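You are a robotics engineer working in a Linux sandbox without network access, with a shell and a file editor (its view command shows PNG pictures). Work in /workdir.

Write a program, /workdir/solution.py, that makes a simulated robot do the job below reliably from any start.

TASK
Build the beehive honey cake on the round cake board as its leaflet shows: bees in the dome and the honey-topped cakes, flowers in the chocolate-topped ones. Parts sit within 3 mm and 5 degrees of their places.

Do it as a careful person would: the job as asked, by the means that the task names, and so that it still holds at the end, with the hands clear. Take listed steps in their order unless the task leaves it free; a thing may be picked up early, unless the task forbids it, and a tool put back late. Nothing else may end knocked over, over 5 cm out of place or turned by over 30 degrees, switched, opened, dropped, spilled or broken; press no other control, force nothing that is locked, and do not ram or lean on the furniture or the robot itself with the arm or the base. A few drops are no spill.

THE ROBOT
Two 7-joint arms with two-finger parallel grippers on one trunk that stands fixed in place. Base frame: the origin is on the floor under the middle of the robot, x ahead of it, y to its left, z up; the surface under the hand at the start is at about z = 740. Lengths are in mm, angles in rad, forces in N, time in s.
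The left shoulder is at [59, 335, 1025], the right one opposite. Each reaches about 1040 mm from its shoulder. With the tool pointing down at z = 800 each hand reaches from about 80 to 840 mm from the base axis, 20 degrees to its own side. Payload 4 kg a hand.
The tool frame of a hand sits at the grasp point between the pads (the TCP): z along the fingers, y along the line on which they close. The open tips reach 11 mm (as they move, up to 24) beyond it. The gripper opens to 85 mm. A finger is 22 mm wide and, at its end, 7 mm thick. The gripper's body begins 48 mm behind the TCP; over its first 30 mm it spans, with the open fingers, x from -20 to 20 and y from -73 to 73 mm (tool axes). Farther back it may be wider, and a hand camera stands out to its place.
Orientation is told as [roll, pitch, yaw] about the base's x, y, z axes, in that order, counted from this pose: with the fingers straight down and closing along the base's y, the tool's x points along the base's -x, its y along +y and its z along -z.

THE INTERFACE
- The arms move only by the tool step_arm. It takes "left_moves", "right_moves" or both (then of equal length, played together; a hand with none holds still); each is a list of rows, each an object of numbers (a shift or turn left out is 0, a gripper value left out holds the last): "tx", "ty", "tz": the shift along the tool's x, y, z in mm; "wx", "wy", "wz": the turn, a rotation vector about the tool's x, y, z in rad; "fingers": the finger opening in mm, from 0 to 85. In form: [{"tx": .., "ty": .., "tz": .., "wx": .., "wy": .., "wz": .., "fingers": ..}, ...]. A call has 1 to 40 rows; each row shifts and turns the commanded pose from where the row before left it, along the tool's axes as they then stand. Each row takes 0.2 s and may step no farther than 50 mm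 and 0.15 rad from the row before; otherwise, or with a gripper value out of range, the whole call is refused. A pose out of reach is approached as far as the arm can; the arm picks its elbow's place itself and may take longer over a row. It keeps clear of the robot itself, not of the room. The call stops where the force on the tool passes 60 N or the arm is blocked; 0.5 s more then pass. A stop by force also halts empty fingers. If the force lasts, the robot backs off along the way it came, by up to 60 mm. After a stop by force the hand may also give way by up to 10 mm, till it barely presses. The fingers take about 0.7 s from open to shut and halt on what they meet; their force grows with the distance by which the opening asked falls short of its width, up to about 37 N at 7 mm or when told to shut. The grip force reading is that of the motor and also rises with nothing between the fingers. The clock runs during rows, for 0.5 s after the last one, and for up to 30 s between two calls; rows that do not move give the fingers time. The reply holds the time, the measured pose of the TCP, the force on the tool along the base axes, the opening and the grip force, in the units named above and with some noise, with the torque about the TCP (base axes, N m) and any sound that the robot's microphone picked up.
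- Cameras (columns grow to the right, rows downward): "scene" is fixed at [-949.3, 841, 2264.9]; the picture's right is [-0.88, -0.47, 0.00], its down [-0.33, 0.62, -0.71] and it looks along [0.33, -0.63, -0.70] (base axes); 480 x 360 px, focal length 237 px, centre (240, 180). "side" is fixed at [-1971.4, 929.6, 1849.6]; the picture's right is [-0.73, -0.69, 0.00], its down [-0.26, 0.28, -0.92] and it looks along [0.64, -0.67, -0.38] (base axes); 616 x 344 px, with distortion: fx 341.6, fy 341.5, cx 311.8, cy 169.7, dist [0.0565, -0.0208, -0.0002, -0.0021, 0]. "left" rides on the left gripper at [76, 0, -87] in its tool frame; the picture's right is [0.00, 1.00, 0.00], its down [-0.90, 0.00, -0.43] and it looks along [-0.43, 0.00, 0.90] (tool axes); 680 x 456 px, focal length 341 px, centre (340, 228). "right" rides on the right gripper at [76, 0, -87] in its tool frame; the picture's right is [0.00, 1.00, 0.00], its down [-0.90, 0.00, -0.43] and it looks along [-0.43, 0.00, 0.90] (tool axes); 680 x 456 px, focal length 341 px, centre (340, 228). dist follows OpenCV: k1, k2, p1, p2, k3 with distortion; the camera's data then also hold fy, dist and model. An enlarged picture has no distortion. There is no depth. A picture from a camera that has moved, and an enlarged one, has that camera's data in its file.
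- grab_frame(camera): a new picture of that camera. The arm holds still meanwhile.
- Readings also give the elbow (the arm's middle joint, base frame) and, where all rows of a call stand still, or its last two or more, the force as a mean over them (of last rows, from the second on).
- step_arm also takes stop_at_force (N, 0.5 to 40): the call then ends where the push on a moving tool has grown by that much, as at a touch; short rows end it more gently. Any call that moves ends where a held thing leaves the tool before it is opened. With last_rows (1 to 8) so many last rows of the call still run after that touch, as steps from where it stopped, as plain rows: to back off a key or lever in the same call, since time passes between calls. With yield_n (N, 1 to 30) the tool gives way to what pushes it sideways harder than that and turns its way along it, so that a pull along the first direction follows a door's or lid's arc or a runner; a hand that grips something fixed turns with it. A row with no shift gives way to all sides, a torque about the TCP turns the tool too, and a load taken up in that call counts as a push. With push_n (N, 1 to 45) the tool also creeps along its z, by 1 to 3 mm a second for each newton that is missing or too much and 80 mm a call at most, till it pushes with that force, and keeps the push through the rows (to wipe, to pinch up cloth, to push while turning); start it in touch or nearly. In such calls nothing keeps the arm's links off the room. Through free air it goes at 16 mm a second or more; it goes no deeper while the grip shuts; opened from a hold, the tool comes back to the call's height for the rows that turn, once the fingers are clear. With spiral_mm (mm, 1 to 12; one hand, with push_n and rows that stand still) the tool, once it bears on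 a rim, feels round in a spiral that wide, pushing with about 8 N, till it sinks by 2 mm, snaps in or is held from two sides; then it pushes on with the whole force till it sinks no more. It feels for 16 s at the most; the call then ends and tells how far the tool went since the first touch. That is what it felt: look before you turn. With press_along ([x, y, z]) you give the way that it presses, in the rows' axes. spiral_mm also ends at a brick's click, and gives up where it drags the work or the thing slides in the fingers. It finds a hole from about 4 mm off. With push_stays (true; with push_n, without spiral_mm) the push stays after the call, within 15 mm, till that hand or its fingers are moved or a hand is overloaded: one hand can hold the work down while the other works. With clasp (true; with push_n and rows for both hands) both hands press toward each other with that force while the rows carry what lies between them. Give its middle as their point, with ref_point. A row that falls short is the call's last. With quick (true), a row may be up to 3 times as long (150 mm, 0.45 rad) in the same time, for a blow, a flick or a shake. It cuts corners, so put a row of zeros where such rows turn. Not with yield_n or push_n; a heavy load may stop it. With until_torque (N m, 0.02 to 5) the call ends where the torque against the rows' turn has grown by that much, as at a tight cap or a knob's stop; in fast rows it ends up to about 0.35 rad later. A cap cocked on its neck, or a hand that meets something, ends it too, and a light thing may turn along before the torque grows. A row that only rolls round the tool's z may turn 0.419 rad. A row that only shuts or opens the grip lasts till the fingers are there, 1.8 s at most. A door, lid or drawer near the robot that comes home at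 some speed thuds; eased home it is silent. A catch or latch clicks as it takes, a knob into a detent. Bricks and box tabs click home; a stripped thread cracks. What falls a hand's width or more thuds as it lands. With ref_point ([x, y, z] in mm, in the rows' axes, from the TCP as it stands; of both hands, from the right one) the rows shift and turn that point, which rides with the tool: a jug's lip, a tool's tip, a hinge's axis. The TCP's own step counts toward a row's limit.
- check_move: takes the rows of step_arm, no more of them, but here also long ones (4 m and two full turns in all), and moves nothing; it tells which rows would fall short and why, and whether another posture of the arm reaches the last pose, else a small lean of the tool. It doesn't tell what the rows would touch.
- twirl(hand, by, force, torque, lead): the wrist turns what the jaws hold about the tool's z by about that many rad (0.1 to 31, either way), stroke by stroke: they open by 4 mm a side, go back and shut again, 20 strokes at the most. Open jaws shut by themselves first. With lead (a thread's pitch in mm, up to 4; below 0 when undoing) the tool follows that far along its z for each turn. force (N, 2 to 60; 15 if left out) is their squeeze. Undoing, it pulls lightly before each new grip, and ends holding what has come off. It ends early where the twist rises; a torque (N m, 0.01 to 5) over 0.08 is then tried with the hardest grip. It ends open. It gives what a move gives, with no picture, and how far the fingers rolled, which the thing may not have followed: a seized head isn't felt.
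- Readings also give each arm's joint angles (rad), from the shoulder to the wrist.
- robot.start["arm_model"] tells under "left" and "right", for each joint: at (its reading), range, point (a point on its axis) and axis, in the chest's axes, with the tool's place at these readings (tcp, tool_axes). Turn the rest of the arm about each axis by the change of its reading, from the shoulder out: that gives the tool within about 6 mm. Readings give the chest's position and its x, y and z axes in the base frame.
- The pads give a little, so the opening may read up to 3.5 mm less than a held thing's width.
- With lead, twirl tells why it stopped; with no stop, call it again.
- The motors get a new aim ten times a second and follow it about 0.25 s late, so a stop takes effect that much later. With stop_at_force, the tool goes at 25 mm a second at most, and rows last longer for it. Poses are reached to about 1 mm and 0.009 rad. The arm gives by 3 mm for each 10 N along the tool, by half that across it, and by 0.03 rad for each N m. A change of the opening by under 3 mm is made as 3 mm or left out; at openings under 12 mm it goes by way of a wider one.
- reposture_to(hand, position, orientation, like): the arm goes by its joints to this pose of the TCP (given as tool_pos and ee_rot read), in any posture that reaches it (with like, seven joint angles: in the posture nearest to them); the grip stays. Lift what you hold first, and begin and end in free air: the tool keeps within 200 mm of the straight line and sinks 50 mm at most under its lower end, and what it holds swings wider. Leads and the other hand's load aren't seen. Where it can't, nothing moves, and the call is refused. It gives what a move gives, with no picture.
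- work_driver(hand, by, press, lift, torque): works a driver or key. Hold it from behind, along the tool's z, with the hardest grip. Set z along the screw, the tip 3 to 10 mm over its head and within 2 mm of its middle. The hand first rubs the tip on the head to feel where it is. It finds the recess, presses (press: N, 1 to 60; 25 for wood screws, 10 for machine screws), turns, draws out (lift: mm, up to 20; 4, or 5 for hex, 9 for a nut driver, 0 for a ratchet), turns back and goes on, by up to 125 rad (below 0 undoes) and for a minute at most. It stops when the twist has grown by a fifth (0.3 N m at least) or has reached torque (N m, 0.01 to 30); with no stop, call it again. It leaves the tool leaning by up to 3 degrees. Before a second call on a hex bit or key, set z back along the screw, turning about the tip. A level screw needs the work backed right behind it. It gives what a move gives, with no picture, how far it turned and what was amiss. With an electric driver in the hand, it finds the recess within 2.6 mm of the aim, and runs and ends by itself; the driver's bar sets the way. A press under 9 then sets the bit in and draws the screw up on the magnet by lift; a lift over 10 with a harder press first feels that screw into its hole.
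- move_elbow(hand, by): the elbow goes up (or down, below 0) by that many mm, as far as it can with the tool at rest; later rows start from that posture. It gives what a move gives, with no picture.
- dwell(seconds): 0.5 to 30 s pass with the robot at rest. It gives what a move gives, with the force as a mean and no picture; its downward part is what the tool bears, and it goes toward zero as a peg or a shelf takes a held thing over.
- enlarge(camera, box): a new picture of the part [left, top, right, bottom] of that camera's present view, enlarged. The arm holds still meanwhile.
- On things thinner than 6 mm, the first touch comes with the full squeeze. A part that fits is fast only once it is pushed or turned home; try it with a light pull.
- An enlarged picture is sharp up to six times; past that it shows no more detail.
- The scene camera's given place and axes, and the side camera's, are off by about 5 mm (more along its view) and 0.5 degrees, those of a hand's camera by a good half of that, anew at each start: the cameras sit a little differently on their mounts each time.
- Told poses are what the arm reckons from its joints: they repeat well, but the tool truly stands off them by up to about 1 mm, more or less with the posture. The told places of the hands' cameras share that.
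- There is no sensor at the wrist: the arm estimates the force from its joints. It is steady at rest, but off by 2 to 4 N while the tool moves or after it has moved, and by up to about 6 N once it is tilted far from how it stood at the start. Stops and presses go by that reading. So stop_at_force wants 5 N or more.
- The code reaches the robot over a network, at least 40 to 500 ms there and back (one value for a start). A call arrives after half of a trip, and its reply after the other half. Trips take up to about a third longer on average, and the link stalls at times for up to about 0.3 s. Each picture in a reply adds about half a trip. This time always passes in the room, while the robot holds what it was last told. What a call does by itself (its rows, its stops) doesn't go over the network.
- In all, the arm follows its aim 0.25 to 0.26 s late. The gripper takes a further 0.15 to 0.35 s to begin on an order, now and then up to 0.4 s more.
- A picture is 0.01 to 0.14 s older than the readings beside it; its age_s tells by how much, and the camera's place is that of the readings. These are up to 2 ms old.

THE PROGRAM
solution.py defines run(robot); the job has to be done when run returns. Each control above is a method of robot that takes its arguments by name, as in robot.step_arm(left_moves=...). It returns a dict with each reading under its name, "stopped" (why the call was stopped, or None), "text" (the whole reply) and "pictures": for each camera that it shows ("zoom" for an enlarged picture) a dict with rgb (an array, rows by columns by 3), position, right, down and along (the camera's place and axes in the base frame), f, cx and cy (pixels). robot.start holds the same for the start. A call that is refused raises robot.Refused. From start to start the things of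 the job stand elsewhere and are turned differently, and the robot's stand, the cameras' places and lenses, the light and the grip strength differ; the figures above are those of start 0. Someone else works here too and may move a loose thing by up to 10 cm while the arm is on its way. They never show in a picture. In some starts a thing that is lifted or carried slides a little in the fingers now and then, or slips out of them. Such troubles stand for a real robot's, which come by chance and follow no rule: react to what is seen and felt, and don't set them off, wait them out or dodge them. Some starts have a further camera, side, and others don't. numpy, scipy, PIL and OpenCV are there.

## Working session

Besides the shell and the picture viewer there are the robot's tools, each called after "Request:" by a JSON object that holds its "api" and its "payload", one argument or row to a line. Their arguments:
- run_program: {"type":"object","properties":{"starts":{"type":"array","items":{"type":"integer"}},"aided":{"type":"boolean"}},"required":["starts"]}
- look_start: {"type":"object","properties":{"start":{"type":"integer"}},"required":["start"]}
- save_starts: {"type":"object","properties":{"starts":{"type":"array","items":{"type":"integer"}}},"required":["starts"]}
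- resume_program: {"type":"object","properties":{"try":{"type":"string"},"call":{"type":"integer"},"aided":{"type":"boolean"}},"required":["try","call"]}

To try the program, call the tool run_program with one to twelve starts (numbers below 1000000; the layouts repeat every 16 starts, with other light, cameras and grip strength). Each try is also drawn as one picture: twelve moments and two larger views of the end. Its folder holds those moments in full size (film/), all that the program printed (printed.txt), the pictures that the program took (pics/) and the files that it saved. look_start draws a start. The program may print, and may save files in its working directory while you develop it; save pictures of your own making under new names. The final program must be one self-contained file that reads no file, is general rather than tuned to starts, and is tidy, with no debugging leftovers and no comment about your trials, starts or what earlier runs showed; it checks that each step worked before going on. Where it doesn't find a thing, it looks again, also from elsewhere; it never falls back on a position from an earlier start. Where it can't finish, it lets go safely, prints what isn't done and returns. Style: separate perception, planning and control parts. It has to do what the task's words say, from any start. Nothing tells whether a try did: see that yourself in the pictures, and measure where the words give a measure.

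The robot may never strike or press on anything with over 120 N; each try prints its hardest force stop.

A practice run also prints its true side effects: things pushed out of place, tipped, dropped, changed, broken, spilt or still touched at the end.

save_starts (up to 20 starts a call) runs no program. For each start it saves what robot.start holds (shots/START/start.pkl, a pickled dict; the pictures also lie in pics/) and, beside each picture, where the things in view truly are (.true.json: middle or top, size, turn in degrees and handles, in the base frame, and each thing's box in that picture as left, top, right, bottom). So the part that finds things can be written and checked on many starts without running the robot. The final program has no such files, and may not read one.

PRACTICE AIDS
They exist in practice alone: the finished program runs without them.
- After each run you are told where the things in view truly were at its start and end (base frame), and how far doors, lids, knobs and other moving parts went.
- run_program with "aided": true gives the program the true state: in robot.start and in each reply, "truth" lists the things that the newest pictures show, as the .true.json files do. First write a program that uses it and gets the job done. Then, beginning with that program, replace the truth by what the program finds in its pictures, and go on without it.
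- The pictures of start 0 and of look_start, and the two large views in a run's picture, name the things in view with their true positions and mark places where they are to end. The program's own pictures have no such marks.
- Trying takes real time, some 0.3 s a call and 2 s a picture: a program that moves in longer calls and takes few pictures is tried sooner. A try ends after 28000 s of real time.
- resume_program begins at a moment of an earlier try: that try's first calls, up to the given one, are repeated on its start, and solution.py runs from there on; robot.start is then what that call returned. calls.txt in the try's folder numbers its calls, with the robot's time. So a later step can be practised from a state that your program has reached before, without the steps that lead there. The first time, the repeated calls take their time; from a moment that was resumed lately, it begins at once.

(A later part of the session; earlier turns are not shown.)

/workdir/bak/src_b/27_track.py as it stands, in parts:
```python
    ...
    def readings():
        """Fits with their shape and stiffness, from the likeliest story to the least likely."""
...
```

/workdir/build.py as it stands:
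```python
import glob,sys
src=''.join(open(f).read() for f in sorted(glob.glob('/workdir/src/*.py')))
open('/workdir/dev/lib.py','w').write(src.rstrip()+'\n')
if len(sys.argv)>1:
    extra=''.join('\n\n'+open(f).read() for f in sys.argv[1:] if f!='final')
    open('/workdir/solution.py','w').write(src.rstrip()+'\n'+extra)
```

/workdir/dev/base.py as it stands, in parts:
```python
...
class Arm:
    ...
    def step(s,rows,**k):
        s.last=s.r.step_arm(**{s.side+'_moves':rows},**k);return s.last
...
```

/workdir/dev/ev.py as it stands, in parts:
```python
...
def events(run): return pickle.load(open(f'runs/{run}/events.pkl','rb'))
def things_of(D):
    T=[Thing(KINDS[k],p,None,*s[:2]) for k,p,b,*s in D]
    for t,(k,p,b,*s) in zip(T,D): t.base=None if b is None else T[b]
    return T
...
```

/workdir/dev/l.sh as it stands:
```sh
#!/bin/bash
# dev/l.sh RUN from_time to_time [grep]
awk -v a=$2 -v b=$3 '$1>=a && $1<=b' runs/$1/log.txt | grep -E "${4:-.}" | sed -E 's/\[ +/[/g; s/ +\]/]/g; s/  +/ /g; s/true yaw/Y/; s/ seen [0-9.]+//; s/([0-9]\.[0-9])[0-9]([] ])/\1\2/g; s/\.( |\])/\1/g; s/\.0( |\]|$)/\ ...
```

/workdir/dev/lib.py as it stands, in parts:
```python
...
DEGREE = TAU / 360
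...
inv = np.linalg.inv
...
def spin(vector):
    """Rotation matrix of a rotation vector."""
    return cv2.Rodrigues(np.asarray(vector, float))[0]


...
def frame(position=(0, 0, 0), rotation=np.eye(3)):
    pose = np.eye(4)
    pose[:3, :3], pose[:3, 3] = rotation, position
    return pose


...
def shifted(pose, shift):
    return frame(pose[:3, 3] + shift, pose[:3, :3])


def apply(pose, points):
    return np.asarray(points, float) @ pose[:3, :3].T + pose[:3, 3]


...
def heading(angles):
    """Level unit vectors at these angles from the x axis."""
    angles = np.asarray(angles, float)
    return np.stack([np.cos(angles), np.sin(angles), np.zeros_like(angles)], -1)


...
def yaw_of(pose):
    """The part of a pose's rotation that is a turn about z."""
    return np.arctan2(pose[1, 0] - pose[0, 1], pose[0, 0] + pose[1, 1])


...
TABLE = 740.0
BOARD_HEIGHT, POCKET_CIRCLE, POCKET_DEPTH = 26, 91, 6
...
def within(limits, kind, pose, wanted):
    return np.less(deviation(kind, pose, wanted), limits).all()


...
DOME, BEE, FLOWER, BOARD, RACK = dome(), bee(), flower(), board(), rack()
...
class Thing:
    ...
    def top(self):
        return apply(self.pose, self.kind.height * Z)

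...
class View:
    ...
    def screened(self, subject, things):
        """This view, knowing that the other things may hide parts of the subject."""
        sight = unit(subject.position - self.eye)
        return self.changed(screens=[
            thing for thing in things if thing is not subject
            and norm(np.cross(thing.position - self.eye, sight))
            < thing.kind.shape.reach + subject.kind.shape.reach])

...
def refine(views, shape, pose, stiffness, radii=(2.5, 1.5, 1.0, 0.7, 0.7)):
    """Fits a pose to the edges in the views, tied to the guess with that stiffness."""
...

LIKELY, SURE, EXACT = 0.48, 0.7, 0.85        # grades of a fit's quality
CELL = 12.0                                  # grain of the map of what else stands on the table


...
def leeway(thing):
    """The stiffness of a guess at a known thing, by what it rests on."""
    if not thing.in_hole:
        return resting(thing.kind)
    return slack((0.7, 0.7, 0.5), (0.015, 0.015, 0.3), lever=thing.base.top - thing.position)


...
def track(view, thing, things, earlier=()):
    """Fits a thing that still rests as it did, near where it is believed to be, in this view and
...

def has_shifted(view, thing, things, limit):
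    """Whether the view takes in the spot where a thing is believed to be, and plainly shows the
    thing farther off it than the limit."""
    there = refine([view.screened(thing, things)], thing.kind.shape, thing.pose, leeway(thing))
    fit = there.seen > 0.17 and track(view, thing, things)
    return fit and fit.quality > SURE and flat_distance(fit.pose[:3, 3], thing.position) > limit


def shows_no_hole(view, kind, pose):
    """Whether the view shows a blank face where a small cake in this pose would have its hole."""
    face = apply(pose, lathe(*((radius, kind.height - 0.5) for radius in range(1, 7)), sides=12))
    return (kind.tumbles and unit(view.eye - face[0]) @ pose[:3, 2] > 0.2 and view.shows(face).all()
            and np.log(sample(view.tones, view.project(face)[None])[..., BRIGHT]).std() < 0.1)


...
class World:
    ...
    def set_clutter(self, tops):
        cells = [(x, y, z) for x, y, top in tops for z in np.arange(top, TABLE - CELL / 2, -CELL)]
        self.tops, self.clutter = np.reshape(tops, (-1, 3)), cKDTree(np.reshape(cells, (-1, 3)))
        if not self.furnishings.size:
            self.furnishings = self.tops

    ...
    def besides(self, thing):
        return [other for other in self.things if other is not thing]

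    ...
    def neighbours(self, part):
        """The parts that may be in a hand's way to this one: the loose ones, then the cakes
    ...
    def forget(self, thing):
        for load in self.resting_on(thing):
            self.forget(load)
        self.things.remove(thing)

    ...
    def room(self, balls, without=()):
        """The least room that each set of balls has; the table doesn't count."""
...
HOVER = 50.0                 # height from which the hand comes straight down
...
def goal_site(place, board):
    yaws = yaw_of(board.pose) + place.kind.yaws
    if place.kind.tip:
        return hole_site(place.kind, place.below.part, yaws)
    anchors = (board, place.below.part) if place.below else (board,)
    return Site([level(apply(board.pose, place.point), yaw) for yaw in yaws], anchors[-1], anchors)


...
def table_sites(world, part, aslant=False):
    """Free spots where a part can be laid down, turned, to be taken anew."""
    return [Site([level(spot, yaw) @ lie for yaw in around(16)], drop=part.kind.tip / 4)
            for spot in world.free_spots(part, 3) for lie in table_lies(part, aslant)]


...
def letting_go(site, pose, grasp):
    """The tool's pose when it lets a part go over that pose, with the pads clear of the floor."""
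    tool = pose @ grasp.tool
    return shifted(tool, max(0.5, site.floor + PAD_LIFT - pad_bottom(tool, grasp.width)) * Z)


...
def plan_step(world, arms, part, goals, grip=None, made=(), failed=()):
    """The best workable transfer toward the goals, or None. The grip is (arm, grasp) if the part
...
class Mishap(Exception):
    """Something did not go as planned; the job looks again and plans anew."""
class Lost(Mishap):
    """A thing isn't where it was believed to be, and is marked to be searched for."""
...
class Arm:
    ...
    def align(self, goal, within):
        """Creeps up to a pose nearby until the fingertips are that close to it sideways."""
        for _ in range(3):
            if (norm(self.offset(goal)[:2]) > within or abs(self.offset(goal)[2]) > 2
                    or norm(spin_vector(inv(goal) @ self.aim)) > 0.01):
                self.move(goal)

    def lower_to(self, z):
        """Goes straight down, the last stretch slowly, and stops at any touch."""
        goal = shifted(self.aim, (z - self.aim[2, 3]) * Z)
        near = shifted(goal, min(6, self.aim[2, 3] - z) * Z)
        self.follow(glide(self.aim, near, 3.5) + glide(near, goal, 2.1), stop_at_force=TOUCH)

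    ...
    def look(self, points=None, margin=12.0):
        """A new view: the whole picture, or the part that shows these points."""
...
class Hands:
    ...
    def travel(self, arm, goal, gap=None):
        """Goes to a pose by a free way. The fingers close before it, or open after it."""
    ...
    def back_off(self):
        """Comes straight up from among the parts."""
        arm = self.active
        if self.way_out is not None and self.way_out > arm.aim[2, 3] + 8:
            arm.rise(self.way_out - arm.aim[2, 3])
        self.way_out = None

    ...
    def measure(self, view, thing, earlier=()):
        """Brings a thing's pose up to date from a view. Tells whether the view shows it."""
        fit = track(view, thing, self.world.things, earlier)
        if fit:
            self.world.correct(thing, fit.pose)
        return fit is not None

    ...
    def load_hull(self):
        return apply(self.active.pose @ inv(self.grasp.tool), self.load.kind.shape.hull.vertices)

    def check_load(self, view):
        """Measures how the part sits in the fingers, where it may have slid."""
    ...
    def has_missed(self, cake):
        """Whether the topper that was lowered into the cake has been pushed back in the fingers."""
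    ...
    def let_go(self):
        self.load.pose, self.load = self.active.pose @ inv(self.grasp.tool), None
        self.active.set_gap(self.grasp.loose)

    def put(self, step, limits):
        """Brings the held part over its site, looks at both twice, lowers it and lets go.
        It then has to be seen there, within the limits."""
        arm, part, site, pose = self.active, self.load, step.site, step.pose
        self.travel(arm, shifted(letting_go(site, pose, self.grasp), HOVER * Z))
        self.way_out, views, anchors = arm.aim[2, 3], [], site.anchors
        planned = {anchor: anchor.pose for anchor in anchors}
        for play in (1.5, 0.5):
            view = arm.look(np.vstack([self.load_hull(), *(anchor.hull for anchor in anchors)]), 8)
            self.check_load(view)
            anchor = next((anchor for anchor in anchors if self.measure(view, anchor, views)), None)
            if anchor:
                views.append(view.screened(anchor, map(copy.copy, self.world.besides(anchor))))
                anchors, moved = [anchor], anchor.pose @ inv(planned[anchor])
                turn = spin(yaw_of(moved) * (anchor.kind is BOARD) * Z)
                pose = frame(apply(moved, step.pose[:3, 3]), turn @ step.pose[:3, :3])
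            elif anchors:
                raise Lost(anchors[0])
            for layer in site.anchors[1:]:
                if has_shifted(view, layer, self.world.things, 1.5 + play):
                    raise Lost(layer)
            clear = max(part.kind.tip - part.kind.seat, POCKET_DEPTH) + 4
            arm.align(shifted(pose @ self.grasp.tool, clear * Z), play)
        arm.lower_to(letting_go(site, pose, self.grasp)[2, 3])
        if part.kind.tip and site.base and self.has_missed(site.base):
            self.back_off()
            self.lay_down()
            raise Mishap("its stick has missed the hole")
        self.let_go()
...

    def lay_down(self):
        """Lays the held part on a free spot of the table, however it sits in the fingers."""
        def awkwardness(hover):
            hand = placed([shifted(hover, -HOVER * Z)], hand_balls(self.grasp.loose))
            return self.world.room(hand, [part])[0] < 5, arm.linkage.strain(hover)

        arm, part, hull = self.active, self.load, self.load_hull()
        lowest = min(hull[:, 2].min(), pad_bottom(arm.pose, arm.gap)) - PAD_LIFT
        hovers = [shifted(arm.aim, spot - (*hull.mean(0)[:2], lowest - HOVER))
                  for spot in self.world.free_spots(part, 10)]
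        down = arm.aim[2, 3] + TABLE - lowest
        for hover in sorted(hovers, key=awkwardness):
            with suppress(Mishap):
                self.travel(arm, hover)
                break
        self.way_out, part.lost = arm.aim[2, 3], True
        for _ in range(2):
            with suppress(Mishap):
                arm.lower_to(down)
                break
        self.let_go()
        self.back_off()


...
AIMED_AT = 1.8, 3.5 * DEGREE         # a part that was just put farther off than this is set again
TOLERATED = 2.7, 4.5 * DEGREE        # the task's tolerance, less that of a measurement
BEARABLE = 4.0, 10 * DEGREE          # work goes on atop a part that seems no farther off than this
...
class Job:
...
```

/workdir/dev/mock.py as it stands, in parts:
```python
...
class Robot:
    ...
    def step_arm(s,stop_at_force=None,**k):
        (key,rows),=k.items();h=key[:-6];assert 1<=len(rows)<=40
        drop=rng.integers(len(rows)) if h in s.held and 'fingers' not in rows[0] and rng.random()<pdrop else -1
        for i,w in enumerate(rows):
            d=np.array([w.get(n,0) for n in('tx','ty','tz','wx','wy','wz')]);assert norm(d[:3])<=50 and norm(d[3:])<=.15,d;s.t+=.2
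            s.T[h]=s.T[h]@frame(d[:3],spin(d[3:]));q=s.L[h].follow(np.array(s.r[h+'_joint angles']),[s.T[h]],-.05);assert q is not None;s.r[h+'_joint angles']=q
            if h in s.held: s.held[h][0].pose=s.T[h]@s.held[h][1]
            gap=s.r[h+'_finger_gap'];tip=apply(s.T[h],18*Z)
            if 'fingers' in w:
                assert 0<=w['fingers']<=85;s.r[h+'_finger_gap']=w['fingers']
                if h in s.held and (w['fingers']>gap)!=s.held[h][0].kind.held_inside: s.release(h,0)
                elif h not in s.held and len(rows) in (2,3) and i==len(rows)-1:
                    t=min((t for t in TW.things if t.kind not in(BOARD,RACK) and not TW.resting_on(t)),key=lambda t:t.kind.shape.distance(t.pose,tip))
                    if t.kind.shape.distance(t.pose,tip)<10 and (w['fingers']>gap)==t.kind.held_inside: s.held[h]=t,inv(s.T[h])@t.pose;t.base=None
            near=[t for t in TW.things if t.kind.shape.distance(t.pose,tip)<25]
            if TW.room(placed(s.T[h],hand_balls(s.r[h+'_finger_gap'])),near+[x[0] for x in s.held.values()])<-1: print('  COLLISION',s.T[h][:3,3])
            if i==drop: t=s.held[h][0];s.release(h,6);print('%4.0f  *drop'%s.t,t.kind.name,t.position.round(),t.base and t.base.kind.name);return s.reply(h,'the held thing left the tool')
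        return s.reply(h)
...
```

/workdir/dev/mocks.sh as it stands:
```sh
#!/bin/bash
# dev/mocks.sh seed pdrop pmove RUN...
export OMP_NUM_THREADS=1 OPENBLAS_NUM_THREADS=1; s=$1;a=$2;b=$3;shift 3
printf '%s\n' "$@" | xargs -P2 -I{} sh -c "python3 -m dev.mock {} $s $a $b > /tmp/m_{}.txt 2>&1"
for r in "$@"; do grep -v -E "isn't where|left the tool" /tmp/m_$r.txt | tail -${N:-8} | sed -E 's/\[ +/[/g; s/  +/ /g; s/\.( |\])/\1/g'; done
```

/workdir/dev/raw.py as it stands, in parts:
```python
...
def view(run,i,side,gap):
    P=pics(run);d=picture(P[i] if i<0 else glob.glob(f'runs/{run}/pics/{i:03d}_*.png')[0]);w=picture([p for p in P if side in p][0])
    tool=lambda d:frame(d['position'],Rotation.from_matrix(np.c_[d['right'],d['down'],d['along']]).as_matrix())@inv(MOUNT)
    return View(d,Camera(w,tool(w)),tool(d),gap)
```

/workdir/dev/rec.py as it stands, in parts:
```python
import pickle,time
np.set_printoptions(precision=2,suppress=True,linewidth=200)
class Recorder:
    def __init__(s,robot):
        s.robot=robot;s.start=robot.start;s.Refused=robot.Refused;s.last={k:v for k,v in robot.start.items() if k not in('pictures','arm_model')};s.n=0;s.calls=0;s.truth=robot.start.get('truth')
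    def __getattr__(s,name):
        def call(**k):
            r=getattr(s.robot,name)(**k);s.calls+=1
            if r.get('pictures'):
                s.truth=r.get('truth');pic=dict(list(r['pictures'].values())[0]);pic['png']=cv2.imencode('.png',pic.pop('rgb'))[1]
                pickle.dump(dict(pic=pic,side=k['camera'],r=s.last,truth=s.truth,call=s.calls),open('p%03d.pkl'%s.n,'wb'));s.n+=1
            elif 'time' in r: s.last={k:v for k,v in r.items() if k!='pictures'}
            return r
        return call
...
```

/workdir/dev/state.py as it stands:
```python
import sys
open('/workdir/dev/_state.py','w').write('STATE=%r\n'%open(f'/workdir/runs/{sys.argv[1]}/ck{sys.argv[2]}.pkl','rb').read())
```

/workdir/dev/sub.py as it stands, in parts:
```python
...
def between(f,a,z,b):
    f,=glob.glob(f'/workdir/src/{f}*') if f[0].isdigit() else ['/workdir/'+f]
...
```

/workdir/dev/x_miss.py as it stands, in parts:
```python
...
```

```bash
cd /workdir; export OMP_NUM_THREADS=1; cat > dev/y7.py <<'EOF'
# can a fallen topper be planned for? python3 -m dev.y7 RUN seed n where
from dev.ev import *
from collections import Counter
run,seed,n,where=sys.argv[1],int(sys.argv[2]),int(sys.argv[3]),sys.argv[4];rng=np.random.default_rng(seed)
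S=pickle.load(open(max(glob.glob(f'runs/{run}/ck*.pkl'),key=lambda f:int(f.split('ck')[-1][:-4])),'rb'))
class Robot:
    start=pickle.load(open('shots/0/start.pkl','rb'))
    def grab_frame(s,camera): return dict(pictures=s.start['pictures'])
def job():
    j=Job(Robot());T=j.world.things=things_of(S['things']);j.world.set_clutter(S['cells'][np.unique(S['cells'][:,:2],axis=0,return_index=True)[1]])
    for p,i in zip(j.places,S['parts']): p.part=T[i]
    for a in j.hands.arms: a.aim=a.home;a.readings[a.side+'_joint angles']=a.linkage.home
    return j
C=Counter()
for it in range(n):
    j=job();W=j.world;pl=j.places[rng.integers(14,20)];t=pl.part;k=t.kind;b=j.board
    mode=rng.choice(['side','side','head','lean']) if where=='board' else rng.choice(['side','head'])
    for _ in range(9999):
        if mode=='side': R=[r for r in k.rests if r[2,2]<.8];R=R[rng.integers(len(R))][:3,:3]
        elif mode=='head': R=spin(rng.uniform(0,7)*Z)@spin(np.pi*X)
        else: R=spin(rng.uniform(0,7)*Z)@spin(rng.uniform(2.3,2.8)*Y)@spin(rng.uniform(0,7)*Z)
        r=rng.uniform(60,118) if where=='board' else rng.uniform(135,175);fl=b.top[2] if where=='board' else TABLE
        xy=b.position+r*heading(rng.uniform(0,7));t.pose=frame((*xy[:2],fl-(k.shape.cloud@R[2]).min()),R);t.base=b if where=='board' else None
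        P=apply(t.pose,k.shape.cloud);room=W.room(np.c_[P,np.zeros(len(P))],[t,t.base])
        st=apply(t.pose,np.outer(np.linspace(-12,-k.tip,9),Z));sr=W.room(np.c_[st,np.full(9,2)],[t,t.base])
        if room>-.3 and sr>-.5 and (mode!='lean' or sr<.5): break
    t0=time.time();res='direct';step=plan_step(W,j.hands.arms,t,[goal_site(pl,b)])
    if not step:
        res='aside';step=plan_step(W,j.hands.arms,t,table_sites(W,t,True))
    for m,o in enumerate(W.neighbours(t)):
        if step: break
        W.forget(o);res='dig%d'%(m+1);step=plan_step(W,j.hands.arms,t,table_sites(W,t,True))
    if not step: res='FAIL'
    C[mode,res]+=1
    if res not in('direct','dig1') or os.environ.get('V'): print(k.name[6:],mode,'r %.0f'%r,'az %.0f'%np.degrees(np.arctan2(*(xy-b.position)[1::-1])),res,step and 'w%.0f c%.0f'%(step.grasp.width,step.cost),'%.0fs'%(time.time()-t0),flush=True)
print(sorted((str(a),b,c) for (a,b),c in C.items()))
EOF
timeout 560 python3 -m dev.y7 063_start501 1 40 board > /tmp/a.txt & timeout 560 python3 -m dev.y7 063_start409 2 40 board >/tmp/b.txt; wait; cat /tmp/a.txt /tmp/b.txt
```

```text
[('head', 'direct', 12), ('lean', 'dig1', 3), ('lean', 'direct', 5), ('side', 'dig1', 6), ('side', 'direct', 14)]
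bee lean r 110 az 73 aside w15 c3 4s
[('head', 'direct', 7), ('lean', 'aside', 1), ('lean', 'dig1', 6), ('lean', 'direct', 6), ('side', 'dig1', 7), ('side', 'direct', 13)]
```

```bash
cd /workdir; export OMP_NUM_THREADS=1; timeout 250 python3 -m dev.y7 063_start403 3 14 table > /tmp/a.txt & timeout 250 python3 -m dev.y7 063_start408 4 14 table >/tmp/b.txt; wait; cat /tmp/a.txt /tmp/b.txt; sed -i 's/^MISS,DROP=.*/MISS,DROP=(1,3),(5,7,9,11,13,15,17,19)/' dev/x_miss.py; python3 dev/state.py 063_start501 341 && python3 build.py dev/_state.py dev/rec.py dev/log.py dev/x_miss.py
```

```text
[('head', 'direct', 7), ('side', 'direct', 7)]
[('head', 'direct', 6), ('side', 'direct', 8)]
```

Request:
{"api": "resume_program", "payload": {
  "try": "063_start501",
  "call": 341
}}

```text
start 501: the program ran to its end; ended at 3212 s after 1139 calls; force stops 0; side effects: none; picture: runs/066_start501/film.png
truly, at the start (base frame, mm): round cake board middle [641.0, 156.0, 753.0], turned -89.0 degrees; doorway cake layer middle [590.0, 532.0, 748.0], turned 87.0 degrees; widest plain cake layer middle [716.0, 365.0, 748.0], turned -78.0 degrees; wide cake layer middle [754.0, 507.0, 748.0], turned -93.0 degrees; medium cake layer middle [559.0, 382.0, 748.0], turned -66.0 degrees; narrow cake layer middle [964.0, -122.0, 748.0], turned -156.0 degrees; solid cake layer middle [847.0, -294.0, 748.0], turned 8.0 degrees; glazed cake dome middle [684.0, -202.0, 751.0], turned -120.0 degrees; honey-topped comb cake middle [464.0, 118.0, 756.0], turned 98.0 degrees; chocolate-topped comb cake middle [678.0, -60.0, 756.0], turned 140.0 degrees; honey-topped comb cake middle [767.0, -69.0, 756.0], turned 166.0 degrees; chocolate-topped comb cake middle [611.0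, -177.0, 756.0], turned -84.0 degrees; honey-topped comb cake middle [437.0, -145.0, 756.0], turned -145.0 degrees; chocolate-topped comb cake middle [429.0, -348.0, 756.0], turned 43.0 degrees; sugar bee middle [681.0, -266.0, 747.0], turned -53.0 degrees; sugar flower middle [598.0, -260.0, 756.0], turned -4.0 degrees
truly, at the end (base frame, mm): round cake board middle [641.0, 156.0, 753.0], turned -89.0 degrees; doorway cake layer middle [641.0, 157.0, 768.0], turned -89.0 degrees; widest plain cake layer middle [641.0, 155.0, 784.0], turned -92.0 degrees; wide cake layer middle [641.0, 155.0, 800.0], turned -106.0 degrees; medium cake layer middle [641.0, 155.0, 816.0], turned -80.0 degrees; narrow cake layer middle [641.0, 155.0, 832.0], turned -110.0 degrees; solid cake layer middle [641.0, 156.0, 848.0], turned 68.0 degrees; glazed cake dome middle [638.0, 155.0, 867.0], turned -172.0 degrees; honey-topped comb cake middle [561.0, 200.0, 776.0], turned 151.0 degrees; chocolate-topped comb cake middle [639.0, 247.0, 776.0], turned 152.0 degrees; honey-topped comb cake middle [642.0, 65.0, 776.0], turned -89.0 degrees; chocolate-topped comb cake middle [564.0, 109.0, 776.0], turned 32.0 degrees; honey-topped comb cake middle [718.0, 203.0, 776.0], turned -89.0 degrees; chocolate-topped comb cake middle [720.0, 113.0, 776.0], turned 31.0 degrees; sugar bee middle [718.0, 203.0, 791.0], turned -88.0 degrees; sugar flower middle [563.0, 109.0, 790.0], turned -17.0 degrees
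sugar bee: its stick has missed the hole
sugar bee: its stick has missed the hole
sugar bee: the sugar bee isn't where it was
sugar bee: the sugar bee isn't where it was
sugar bee: the sugar bee isn't where it was
sugar bee: the sugar bee isn't where it was
sugar bee: the sugar bee isn't where it was
sugar bee: the sugar bee isn't where it was
sugar bee: the sugar bee isn't where it was
sugar bee: the sugar bee isn't where it was
sugar bee: the sugar bee isn't where it was
sugar bee: the sugar bee isn't where it was
sugar bee: the sugar bee isn't where it was
sugar bee: the honey-topped cake isn't where it was
sugar bee: the sugar bee isn't where it was
```

```bash
cd /workdir; dev/l.sh 066_start501 0 4000 "TEST|missed|MISHAP|PLAN|STUDY|FILL|LAID|detect|INSPECT|END" | sed -E 's/sugar //g; s/ az -?[0-9]+ cam.//g; s/ yaw [-0-9.]+//' | cut -c1-120
```

```text
 615 c2 PLAN bee [772 -236 747] 3s right cost 12 w22 lean 15 > table lean 15
 653 c19 PLAN bee [440 100 747] 1s right cost 6.7 w22.7 lean 35 > hold lean 55
 667 c26 TEST miss [-1.8 3.8 0]
 678 c33 missed? True True
 691 c38 LAID DOWN
 691 c38 MISHAP its stick has missed the hole
 700 c42 STUDY p12 16s bee [680 -179 765] NONE 
 729 c48 STUDY p15 8s bee [644 -128 748] [643.2 -127.4 745.4] tilt 90 q 0.9 
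 729 c48 PLAN bee [643 -127 745] 3s right cost 12.1 w17.6 lean 15 > table lean 15
 767 c64 PLAN bee [441 100 747] 3s right cost 6.9 w22.4 lean 35 > hold lean 55
 795 c79 missed? False False
 799 c82 PLAN bee [563 199 798] 0s left cost 0.1 w22.9 lean 0 > goal lean 0
 831 c94 TEST miss [-2 -5.7 0]
 840 c101 missed? True True
 854 c106 LAID DOWN
 854 c106 MISHAP its stick has missed the hole
 862 c110 STUDY p33 16s bee [540 361 765] NONE 
 904 c124 STUDY p40 8s bee [581 -21 748] [575.3 -21.1 743.9] tilt 90.5 q 0.9 
 904 c124 PLAN bee [575 -21 744] 3s left cost 17.1 w21.6 lean 0 > table lean 0
 954 c147 PLAN bee [464 -82 747] 2s right cost 8.5 w22.6 lean 42 > hold lean 48
 989 c162 missed? False False
 993 c165 PLAN bee [642 65 798] 0s left cost 0.7 w13.6 lean 0 > goal lean 0
1016 c174 TEST drop [-13.6 8.1 0]
1027 c181 missed? False True
1032 c184 MISHAP the bee isn't where it was
1040 c188 STUDY p59 14s bee [641 157 884] NONE 
1064 c194 STUDY p62 14s bee [907 247 748] NONE 
1094 c200 STUDY p65 14s bee [885 247 748] NONE 
1120 c206 STUDY p68 8s bee [593 218 772] [593.3 218.5 771.4] tilt 90.3 q 0.9 
1120 c206 PLAN bee [593 218 771] 1s None
1133 c207 PLAN bee [593 218 771] 1s None
1133 c207 PLAN bee [446 11 747] 1s right cost 6.9 w22.7 lean 42 > hold lean 50
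1162 c221 missed? False False
1166 c224 PLAN bee [642 64 798] 0s left cost 0.1 w22.9 lean 0 > goal lean 0
1198 c237 TEST drop [5.5 17.8 0]
1209 c244 missed? False True
1213 c247 MISHAP the bee isn't where it was
1220 c251 STUDY p82 17s bee [645 154 884] NONE 
1249 c257 STUDY p85 9s bee [792 358 748] [791.5 359.6 744.2] tilt 90 q 0.9 
1249 c257 FILL 13 bee False
1249 c257 PLAN dome [645 154 856] 0s left cost 0.1 w40 lean 0 > goal lean 0
1288 c277 FILL 6 dome True
1288 c277 PLAN bee [482 -212 747] 4s left cost 12 w17.2 lean 15 > table lean 15
1322 c295 PLAN bee [420 -141 747] 3s left cost 7.1 w22.8 lean 35 > hold lean 54
1354 c313 missed? False False
1358 c316 PLAN bee [642 65 798] 0s left cost 0.3 w22.9 lean 0 > goal lean 1
1380 c326 TEST drop [5.7 -15.7 0]
1392 c333 missed? False True
1396 c336 MISHAP the bee isn't where it was
1403 c340 STUDY p109 17s bee [642 156 884] NONE 
1433 c346 STUDY p112 8s bee [633 -21 748] [632.1 -25 743.8] tilt 89.7 q 0.9 
1433 c346 PLAN bee [632 -25 744] 3s left cost 10.9 w22.4 lean 0 > table lean 0
1472 c363 PLAN bee [424 -143 747] 3s right cost 6.7 w22.8 lean 35 > hold lean 54
1511 c381 missed? False False
1515 c384 PLAN bee [562 199 798] 0s right cost 1 w22.9 lean 35 > goal lean 36
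1531 c393 TEST drop [-5.8 -10.2 0]
1541 c400 missed? True True
1545 c403 MISHAP the bee isn't where it was
1552 c407 STUDY p132 17s bee [641 160 884] NONE 
1587 c419 STUDY p138 8s bee [596 67 772] [593.8 71.5 772.4] tilt 91 q 0.9 
1587 c419 FILL 13 bee False
1587 c419 PLAN dome [641 160 856] 0s left cost 0.1 w40 lean 0 > goal lean 0
1635 c440 FILL 6 dome True
1635 c440 PLAN bee [792 360 744] 1s left cost 7.3 w22.7 lean 48 > hold lean 42
1665 c455 missed? False False
1670 c458 PLAN bee [641 65 798] 0s left cost 0.3 w22.9 lean 0 > goal lean 0
1684 c466 TEST drop [-15.5 10.6 0]
1699 c475 missed? False True
1704 c478 MISHAP the bee isn't where it was
1710 c482 STUDY p157 16s bee [642 155 884] NONE 
1736 c488 STUDY p160 15s bee [908 247 748] NONE 
1763 c492 STUDY p162 8s bee [656 220 780] [648.4 218.1 782.4] tilt 165 q 0.8 
1763 c492 PLAN bee [648 218 782] 3s left cost 20.7 w4 lean 0 > table lean 0
1809 c509 PLAN bee [424 -139 751] 5s left cost 15.8 w22.9 lean 15 > table lean 15
1852 c530 PLAN bee [641 -40 751] 5s left cost 15.8 w4 lean 48 > table lean 35
1890 c549 PLAN bee [460 7 748] 4s left cost 7.4 w22.7 lean 42 > hold lean 52
1927 c565 missed? False False
1931 c568 PLAN bee [642 65 798] 0s left cost 1 w13.6 lean 0 > goal lean 0
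1949 c577 TEST drop [17.7 -5.7 0]
1962 c584 missed? False True
1966 c587 MISHAP the bee isn't where it was
1974 c591 STUDY p191 17s bee [642 154 884] NONE 
2004 c597 STUDY p194 8s bee [674 233 772] [670.2 233.7 770.6] tilt 91.2 q 0.9 
2004 c597 PLAN bee [670 234 771] 1s None
2019 c598 PLAN bee [670 234 771] 1s None
2019 c598 PLAN bee [594 72 772] 4s right cost 13.3 w17.6 lean 15 > table lean 15
2057 c615 PLAN bee [421 -140 747] 3s right cost 7.1 w22.5 lean 42 > hold lean 51
2088 c630 missed? False False
2092 c633 PLAN bee [642 65 798] 0s left cost 0.2 w22.9 lean 0 > goal lean 0
2114 c642 TEST drop [-9.7 -3.1 0]
2126 c649 missed? True True
2130 c652 MISHAP the bee isn't where it was
2137 c656 STUDY p213 9s bee [639 154 884] [627.2 149 881.3] tilt 30.7 q 0.9 
2137 c656 PLAN bee [627 149 881] 0s right cost 1.3 w22.8 lean 26 > goal lean 57
2178 c672 missed? False False
2182 c675 FILL 13 bee True
2182 c675 PLAN bee [593 218 771] 1s None
2191 c677 PLAN bee [593 218 771] 1s None
2191 c677 PLAN bee [670 234 771] 1s None
2191 c677 PLAN bee [677 -271 747] 4s right cost 7.9 w22.9 lean 35 > hold lean 55
2201 c679 MISHAP the bee isn't where it was
2213 c683 STUDY p222 9s bee [677 -271 747] [675.9 -270.9 745.3] tilt 90.6 q 0.9 
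2213 c683 PLAN bee [676 -271 745] 3s right cost 8.8 w22.7 lean 42 > hold lean 49
2248 c692 TEST drop [5.7 13.4 0]
2262 c701 missed? False True
2266 c704 MISHAP the bee isn't where it was
2274 c708 STUDY p230 16s bee [642 65 798] NONE 
2300 c714 STUDY p233 16s bee [660 15 748] [659.5 19.8 746.7] tilt 89.8 q 0.8 
2300 c714 PLAN bee [660 20 747] 4s right cost 15.8 w21.5 lean 0 > table lean 0
2355 c734 PLAN bee [458 0 747] 3s right cost 8.5 w22.5 lean 48 > hold lean 42
2383 c749 missed? False False
2387 c752 PLAN bee [561 199 798] 0s left cost 0.6 w22.9 lean 0 > goal lean 1
2426 c769 missed? False False
2430 c772 FILL 14 bee True
2430 c772 PLAN bee [593 218 771] 1s None
2436 c773 PLAN bee [593 218 771] 1s None
2436 c773 PLAN bee [670 234 771] 1s None
2436 c773 PLAN bee [670 234 771] 1s None
2436 c773 PLAN chocolate-topped cake [639 247 760] 0s left cost 2.3 w44 lean 35 > goal lean 35
2452 c780 MISHAP stopped in row 2 (left hand): the held thing left the tool
2484 c796 STUDY p257 0s bee [670 234 771] [670.6 233.8 770.6] tilt 91 q 0.9 
2484 c796 PLAN bee [671 234 771] 0s left cost 2 w22.8 lean 0 > goal lean 0
2521 c814 PLAN bee [421 -141 747] 1s right cost 5.5 w22.7 lean 42 > goal lean 50
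2563 c833 missed? False False
2567 c836 FILL 15 bee True
2567 c836 PLAN bee [593 218 771] 3s left cost 33 w29.3 lean 40 > table lean 40
2613 c856 MISHAP the bee isn't where it was
2622 c861 STUDY p272 0s bee [594 219 771] [592.1 216.6 771.4] tilt 91.5 q 0.8 
2622 c861 PLAN bee [592 217 771] 1s None
2628 c862 PLAN bee [592 217 771] 1s None
2628 c862 PLAN bee [592 217 771] 1s None
2628 c862 PLAN honey-topped cake [561 199 760] 0s left cost 0.7 w44 lean 0 > goal lean 0
2670 c884 STUDY p279 0s bee [592 217 771] [592.4 216.1 771.4] tilt 89.9 q 0.9 
2670 c884 PLAN bee [592 216 771] 0s left cost 2.4 w22.4 lean 0 > goal lean 0
2707 c903 MISHAP the bee isn't where it was
2717 c907 STUDY p286 0s bee [462 -1 747] [461.9 -1.1 747] tilt 89.3 q 0.9 
2717 c907 FILL 16 bee False
2717 c907 PLAN honey-topped cake [440 -100 740] 0s left cost 0.6 w44 lean 0 > goal lean 0
2751 c928 FILL 9 honey-topped cake True
2751 c928 PLAN chocolate-topped cake [660 -60 740] 0s left cost 0.7 w44 lean 15 > goal lean 15
2785 c947 FILL 11 chocolate-topped cake True
2785 c947 PLAN bee [462 -1 747] 3s right cost 8 w22.4 lean 35 > hold lean 54
2819 c961 MISHAP the honey-topped cake isn't where it was
2834 c967 LAID DOWN
2841 c971 STUDY p304 0s honey-top [562 199 760] [561.7 199.6 760] tilt 0 q 0.9 
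2849 c975 STUDY p306 18s bee [639 -40 764] NONE 
2880 c981 STUDY p309 9s bee [580 -25 748] [578.5 -24.6 750.7] tilt 136.7 q 0.9 
2880 c981 PLAN bee [579 -25 751] 4s right cost 12.9 w22.9 lean 0 > table lean 0
2927 c999 PLAN bee [641 -28 752] 3s right cost 10.1 w22.5 lean 48 > table lean 21
2960 c1014 MISHAP the bee isn't where it was
2972 c1020 STUDY p320 16s bee [642 -27 748] [641.8 -25.8 745.6] tilt 89.4 q 0.7 
2972 c1020 PLAN bee [642 -26 746] 3s right cost 8.9 w22.2 lean 48 > hold lean 41
3016 c1034 missed? False False
3020 c1037 PLAN bee [561 200 798] 0s left cost 1.5 w13.6 lean 15 > goal lean 16
3057 c1055 missed? False False
3061 c1058 FILL 16 bee True
3061 c1058 PLAN flower [713 -382 768] 0s right cost 1.4 w22.2 lean 35 > goal lean 36
3097 c1075 missed? False False
3101 c1078 FILL 17 flower True
3101 c1078 PLAN flower [847 -141 768] 0s right cost 2.7 w22.2 lean 35 > goal lean 37
3127 c1091 missed? False False
3131 c1094 FILL 18 flower True
3131 c1094 PLAN flower [599 -261 768] 0s right cost 0.5 w22.2 lean 0 > goal lean 1
3157 c1107 missed? False False
3161 c1110 FILL 19 flower True
3194 c1133 INSPECT 1.6/0.1 2.6/0 1.0/0 1.2/0 1.3/0 0.4/0 !2.7/0 0.4/0 1.1/0.3 0.5/0.1 0.2/0.5 0.3/0.7 0.6/0.7 0.1/1.1 0.
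3205 c1137 STUDY p367 0s dome [638 154 856] [638.7 154.1 856] tilt 0 q 0.8 
3211 c1139 END cpu 493
```

```bash
cd /workdir; export OMP_NUM_THREADS=1; cp -r src bak/src_m1; grep -h INSPECT runs/03[37]*/log.txt runs/06[23]*/log.txt | awk '{for(i=4;i<=16;i++){split($i,a,"/");printf "%s ",a[1]}; print ""}'; dev/l.sh 066_start501 2800 2822 | cut -c1-130; python3 -m dev.ev 066_start501 2 302 303
```

```text
0.4 0.4 0.7 0.3 0.6 0.4 0.1 0.2 1.0 1.5 0.4 0.4 0.9 
0.1 0.1 0.4 0.3 0.5 0.3 0.7 0.4 1.3 0.7 0.9 0.6 0.3 
0.5 0.5 0.2 0.3 0.1 0.5 0.5 0.3 0.5 1.1 0.3 0.7 0.5 
0.4 0.4 0.3 0.3 0.1 0.1 0.8 0.6 0.3 0.8 0.7 1.2 0.8 
0.3 0.3 0.1 0.4 0.1 0.7 0.2 0.6 0.7 1.1 1.1 1.5 1.0 
0.5 0.5 0.2 0.7 0.8 0.9 0.4 0.9 1.0 0.6 0.9 0.2 0.6 
0.6 1.2 0.5 0.6 0.7 0.6 0.7 1.2 0.4 0.3 0.9 0.2 0.8 
0.4 0.3 0.3 0.1 0.4 0.7 0.6 0.6 0.6 0.3 0.5 0.5 0.9 
!0.4 1.6 !10.1 !9.8 0.4 0.6 0.8 1.1 0.4 0.7 0.9 0.7 0.9 
0.6 0.6 0.7 0.2 0.3 0.5 1.2 1.0 0.4 0.7 0.5 0.4 0.3 
0.4 0.3 0.6 0.2 0.8 0.6 0.7 0.5 0.3 0.4 0.6 0.8 0.3 
0.7 0.7 0.4 0.2 0.5 0.3 0.6 0.1 1.0 0.6 0.3 0.9 0.9 
0.1 0.1 0.4 0.3 0.3 0.7 0.6 0.5 0.2 1.0 0.6 1.2 0.7 
0.5 0.4 0.2 0.1 0.4 0.3 0.5 0.4 1.0 0.8 0.7 1.2 0.5 
1.1 0.6 0.1 0.7 0.3 0.4 0.5 1.0 0.2 1.3 1.0 0.4 0.7 
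0.5 0.5 0.3 0.7 0.5 0.6 1.1 0.2 1.1 0.7 1.4 0.6 0.8 
0.6 0.6 1.0 0.7 0.0 0.5 0.7 1.0 1.2 0.8 0.4 0.8 0.9 
0.6 0.6 0.5 0.3 0.3 0.3 0.2 0.7 1.3 1.4 0.3 0.5 0.1 
0.7 0.7 0.6 0.4 0.6 0.5 0.7 0.1 0.2 0.6 0.2 0.8 0.7 
0.4 0.3 0.7 0.6 0.1 0.7 1.1 0.9 0.5 0.6 0.3 0.9 0.3 
0.2 0.2 0.4 0.7 0.6 0.2 0.8 0.8 0.7 0.6 1.6 0.9 0.2 
0.7 0.7 0.4 0.2 0.5 1.3 0.6 0.4 0.8 0.4 0.8 0.8 0.6 
2800 c952 p300 sugar bee [462.5 -0.8 747] yaw -135.5 tilt 90.2 q 0.9 d [0.8 -0.7 0] 
2805 c954 lowered off [-0 0.1 -0] F [-0.2 -0.6 0.7] gap 30.7 grip 0
2807 c955 gap asked 22.3 is 22.9 force 0.3
2808 c956 gap asked 22 is 22.9 force 2.5
2816 c959 p301 held q 0.9 d [0.8 -0.2 0.2] turn [1.1 0.1 -0.7] 
2816 c959 p301 honey-top [561.8 199.2 760] yaw 91.2 tilt 0 q 0.9 d [1 0.9 0] 
2819 c961 p302 held q 0.9 d [-0.1 -0 0.1] turn [0.3 -0.1 -0.1] 
2819 c961 p302 honey-top NONE 
2819 c961 MISHAP the honey-topped cake isn't where it was
2822 c963 p303 held q 0.9 d [-0.1 -0 0.1] turn [0.1 0.1 -0.1] 
```

View /workdir/view/a.png

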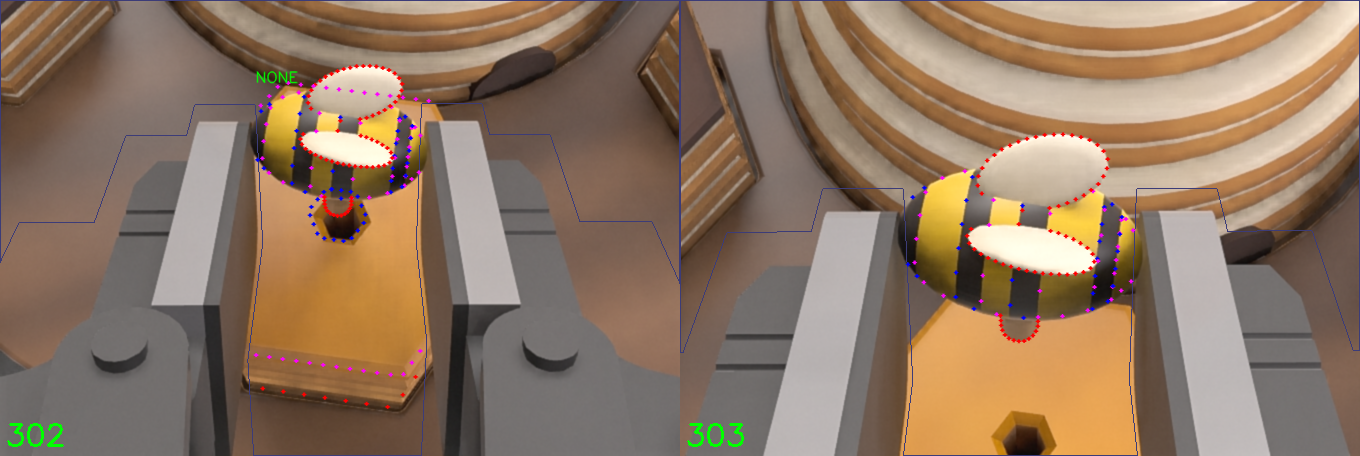

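```bash
cd /workdir; export OMP_NUM_THREADS=1; cat > dev/y8.py <<'EOF'
from dev.ev import *
rng=np.random.default_rng(0);rows=[]
runs=sorted(p.split('/')[1] for p in glob.glob('runs/*/events.pkl') if p.split('/')[1]>='032')
for run in runs[int(sys.argv[1])::2]:
    try: R=Run(run)
    except Exception: 
        R=Run('063_start501');R.run=run
    E=events(run);held={e['pic'] for e in E if e['ev']=='held'}
    for e in E:
        if e['ev']=='track' and e['earlier'] and e['pic'] in held and e['i'] is not None:
            T=things_of(e['things']);t=T[e['i']]
            if t.kind is BOARD and rng.random()<.7 and e['fit']: continue
            try: v=R[e['pic']]
            except Exception: continue
            v=v.screened(t,T);f=refine([v],t.kind.shape,t.pose,leeway(t))
            if e['fit'] is None or f.seen<.25:
                w=[refine([v],t.kind.shape,shifted(t.pose,d*heading(rng.uniform(0,7))),leeway(t)) for d in (8,15,30)]
                print(run,e['pic'],t.kind.name[:6],'NONE' if e['fit'] is None else 'ok','q %.2f seen %.2f'%(f.quality,f.seen),'| wrong',' '.join('%.2f/%.2f'%(x.quality,x.seen) for x in w))
EOF
(timeout 500 python3 -m dev.y8 0 > /tmp/a.txt 2>&1 & timeout 500 python3 -m dev.y8 1 >/tmp/b.txt 2>&1; wait); cat /tmp/a.txt /tmp/b.txt | grep -v " ok " ; cat /tmp/a.txt /tmp/b.txt | grep -c " ok "; cat /tmp/a.txt /tmp/b.txt | grep " ok " | sort -k6 -n | head -14
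```

```text
032_start110 167 honey- NONE q 0.48 seen 0.29 | wrong 0.18/0.35 0.05/0.36 0.16/0.38
063_start409 50 board NONE q 0.04 seen 0.50 | wrong 0.01/0.48 0.02/0.47 0.01/0.44
066_start501 302 honey- NONE q 0.44 seen 0.32 | wrong 0.53/0.29 0.05/0.19 0.12/0.27
032_start108 141 honey- NONE q 0.47 seen 0.32 | wrong 0.15/0.38 0.02/0.41 0.19/0.34
34
037_start234 163 board ok q 0.46 seen 0.17 | wrong 0.22/0.10 0.09/0.14 0.02/0.15
063_start501 118 board ok q 0.46 seen 0.23 | wrong 0.18/0.15 0.17/0.22 0.09/0.11
032_start101 119 board ok q 0.50 seen 0.24 | wrong 0.15/0.24 0.07/0.18 0.06/0.12
063_start409 120 board ok q 0.50 seen 0.22 | wrong 0.13/0.14 0.09/0.23 0.04/0.16
063_start410 190 chocol ok q 0.60 seen 0.21 | wrong 0.25/0.28 0.21/0.19 0.11/0.25
033_start212 123 board ok q 0.69 seen 0.16 | wrong 0.17/0.17 0.11/0.13 0.00/0.06
038_start233 56 board ok q 0.71 seen 0.22 | wrong 0.68/0.23 0.08/0.21 0.03/0.20
062_start404 114 board ok q 0.71 seen 0.17 | wrong 0.25/0.11 0.40/0.08 0.00/0.06
037_start226 110 board ok q 0.72 seen 0.22 | wrong 0.00/0.11 0.03/0.27 0.01/0.28
033_start216 109 board ok q 0.74 seen 0.22 | wrong 0.27/0.20 0.12/0.14 0.00/0.05
032_start100 111 board ok q 0.75 seen 0.22 | wrong 0.06/0.26 0.05/0.27 0.03/0.27
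037_start231 103 board ok q 0.76 seen 0.21 | wrong 0.76/0.21 0.00/0.07 0.03/0.29
037_start233 356 chocol ok q 0.76 seen 0.22 | wrong 0.25/0.28 0.15/0.33 0.11/0.31
033_start211 119 board ok q 0.77 seen 0.25 | wrong 0.09/0.25 0.15/0.26 0.02/0.29
```

```bash
cd /workdir; export OMP_NUM_THREADS=1; grep -h INSPECT runs/03[37]*/log.txt runs/06[236]*/log.txt | tr ' ' '\n' | grep / | cut -d/ -f2 | sort -n | tail -12 | tr '\n' ' '; cat > /tmp/e1.py <<'EOF'
from dev.sub import *
sub('27','''def has_shifted(view, thing, things, limit):''','''def fit_in_place(view, thing, things):
    return refine([view.screened(thing, things)], thing.kind.shape, thing.pose, leeway(thing))


def has_shifted(view, thing, things, limit):''')
sub('27','''    there = refine([view.screened(thing, things)], thing.kind.shape, thing.pose, leeway(thing))
    fit = there.seen > 0.17 and track(view, thing, things)
''','''    fit = fit_in_place(view, thing, things).seen > 0.17 and track(view, thing, things)
''')
sub('25','''LIKELY, SURE, EXACT = 0.48, 0.7, 0.85        # grades of a fit's quality
CELL = 12.0                                  # grain of the map of what else stands on the table
''','''POSSIBLE, LIKELY, SURE, EXACT = 0.33, 0.48, 0.7, 0.85    # grades of a fit's quality
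CELL = 12.0                  # grain of the map of what else stands on the table
''')
sub('44','''            elif anchors:
                raise Lost(anchors[0])
            for layer in site.anchors[1:]:
                if has_shifted(view, layer, self.world.things, 1.5 + play):
''','''            elif anchors and not (views and fit_in_place(view, *anchors, things).quality > POSSIBLE):
                raise Lost(anchors[0])
            for layer in site.anchors[1:]:
                if has_shifted(view, layer, things, 1.5 + play):
''')
sub('44','''        planned = {anchor: anchor.pose for anchor in anchors}
''','''        planned, things = {anchor: anchor.pose for anchor in anchors}, self.world.things
''')
sub('50','TOLERATED = 2.7, 4.5 * DEGREE ','TOLERATED = 2.3, 4.2 * DEGREE ')
EOF
PYTHONPATH=. python3 /tmp/e1.py; python3 build.py; awk 'length>100 {print FILENAME": "$0}' src/*.py
```

```text
2.1 2.2 2.2 2.2 2.3 2.3 2.3 2.5 2.6 2.7 2.7 3.1 src/44_hands.py:             elif anchors and not (views and fit_in_place(view, *anchors, things).quality > POSSIBLE):
```

```bash
cd /workdir; export OMP_NUM_THREADS=1; cat > /tmp/e1.py <<'EOF'
from dev.sub import *
between('44','    def put(self, step, limits):','    def lay_down(self):','''    def line_up(self, step):
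        """Sets the held part just over its site, looking at both twice; the second time, little
        may show of what it is measured from. Gives the pose in which it is to rest."""
        arm, kind, pose, things = self.active, self.load.kind, step.pose, self.world.things
        views, anchors = [], step.site.anchors
        planned = {anchor: anchor.pose for anchor in anchors}
        for play in (1.5, 0.5):
            view = arm.look(np.vstack([self.load_hull(), *(anchor.hull for anchor in anchors)]), 8)
            self.check_load(view)
            anchor = next((anchor for anchor in anchors if self.measure(view, anchor, views)), None)
            if anchor:
                views.append(view.screened(anchor, map(copy.copy, self.world.besides(anchor))))
                anchors, moved = [anchor], anchor.pose @ inv(planned[anchor])
                turn = spin(yaw_of(moved) * (anchor.kind is BOARD) * Z)
                pose = frame(apply(moved, step.pose[:3, 3]), turn @ step.pose[:3, :3])
            elif anchors:
                if not views or fit_in_place(view, anchors[0], things).quality < POSSIBLE:
                    raise Lost(anchors[0])
            for layer in step.site.anchors[1:]:
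                if has_shifted(view, layer, things, 1.5 + play):
                    raise Lost(layer)
            clear = max(kind.tip - kind.seat, POCKET_DEPTH) + 4
            arm.align(shifted(pose @ self.grasp.tool, clear * Z), play)
        return pose

    def put(self, step, limits):
        """Brings the held part over its site, lowers it and lets go, unless its stick has missed
        the hole. It then has to be seen there, within the limits."""
        arm, part, site = self.active, self.load, step.site
        self.travel(arm, shifted(letting_go(site, step.pose, self.grasp), HOVER * Z))
        self.way_out = arm.aim[2, 3]
        pose = self.line_up(step)
        arm.lower_to(letting_go(site, pose, self.grasp)[2, 3])
        if part.kind.tip and site.base and self.has_missed(site.base):
            self.back_off()
            self.lay_down()
            raise Mishap("its stick has missed the hole")
        self.let_go()
        part.pose, part.base = pose, site.base
        self.back_off()
        view = arm.look(part.hull, 16)
        if (not self.measure(view, part) or not within(limits, part.kind, part.pose, pose)
                or shows_no_hole(view, part.kind, part.pose)):
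            raise Lost(part)

''')
EOF
PYTHONPATH=. python3 /tmp/e1.py; python3 build.py; awk 'length>100 {print FILENAME": "$0}' src/*.py; python3 -m pyflakes dev/lib.py 2>&1 | head -5; sed -i "s/elif h not in s.held and len(rows) in (2,3)/elif h not in s.held and len(rows) in (2,3)/" dev/mock.py; N=6 timeout 500 dev/mocks.sh 1 0.03 0.05 063_start501 063_start409; python3 build.py dev/rec.py dev/log.py
```

```text
python3.13: No module named pyflakes
 490 *drop honey-topped cake [665 153 856] solid layer
 514 *moved honey-topped cake
 565 *moved honey-topped cake
 727 *drop honey-topped cake [455 126 740] None
Not in place: 1 x honey-topped cake, 3 x chocolate-topped cake, 4 x sugar bee, 3 x sugar flower
END 063_start501 t 1491 pics 442 plans 17 cpu 80 BAD [9, 10, 11, 12, 13, 14, 15, 16, 17, 18, 19]
 347 *drop dome [783 -257 740] None
 451 *drop honey-topped cake [730 200 766] board
 505 *moved honey-topped cake
 571 *drop honey-topped cake [526 40 740] None
 898 *drop sugar bee [655 59 798] honey-topped cake
END 063_start409 t 1117 pics 235 plans 30 cpu 42 ok
```

```bash
cd /workdir; export OMP_NUM_THREADS=1; V=1 timeout 400 python3 -m dev.mock 063_start501 1 0.03 0.05 2>&1 | sed -E 's/\[ +/[/g; s/  +/ /g; s/\.( |\])/\1/g' | awk '$1>=470 || $1=="END"' | head -40
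```

```text
doorway layer: the held thing left the tool
solid layer: the solid layer isn't where it was
solid layer: the solid layer isn't where it was
 490 *drop honey-topped cake [665 153 856] solid layer
 491 M the held thing left the tool
honey-topped cake: the held thing left the tool
 492 M the honey-topped cake isn't where it was
 511 honey-topped cake [768 -70 740] 0s left 4.5 w44 table
 514 *moved honey-topped cake
 514 M the honey-topped cake isn't where it was
honey-topped cake: the honey-topped cake isn't where it was
 519 study honey-topped cake [768 -70 740] False None
 529 study honey-topped cake [793 -58 740] True None
 529 honey-topped cake [793 -58 740] 0s left 5.1 w44 table
 559 honey-topped cake [380 -220 740] 0s left 0.5 w44 goal
 565 *moved honey-topped cake
 565 M the honey-topped cake isn't where it was
honey-topped cake: the honey-topped cake isn't where it was
 577 study honey-topped cake [380 -220 740] False None
 591 study honey-topped cake [402 -209 740] True None
 591 honey-topped cake [403 -209 740] 0s left 0.6 w44 goal
 715 honey-topped cake [466 118 740] 0s left 0.6 w44 goal
 727 *drop honey-topped cake [455 126 740] None
 728 M the held thing left the tool
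 847 study honey-topped cake [664 152 885] False None
1122 study honey-topped cake [664 152 885] False None
1397 study honey-topped cake [664 152 885] False None
Not in place: 1 x honey-topped cake, 3 x chocolate-topped cake, 4 x sugar bee, 3 x sugar flower
END 063_start501 t 1491 pics 442 plans 17 cpu 76 BAD [9, 10, 11, 12, 13, 14, 15, 16, 17, 18, 19]
```

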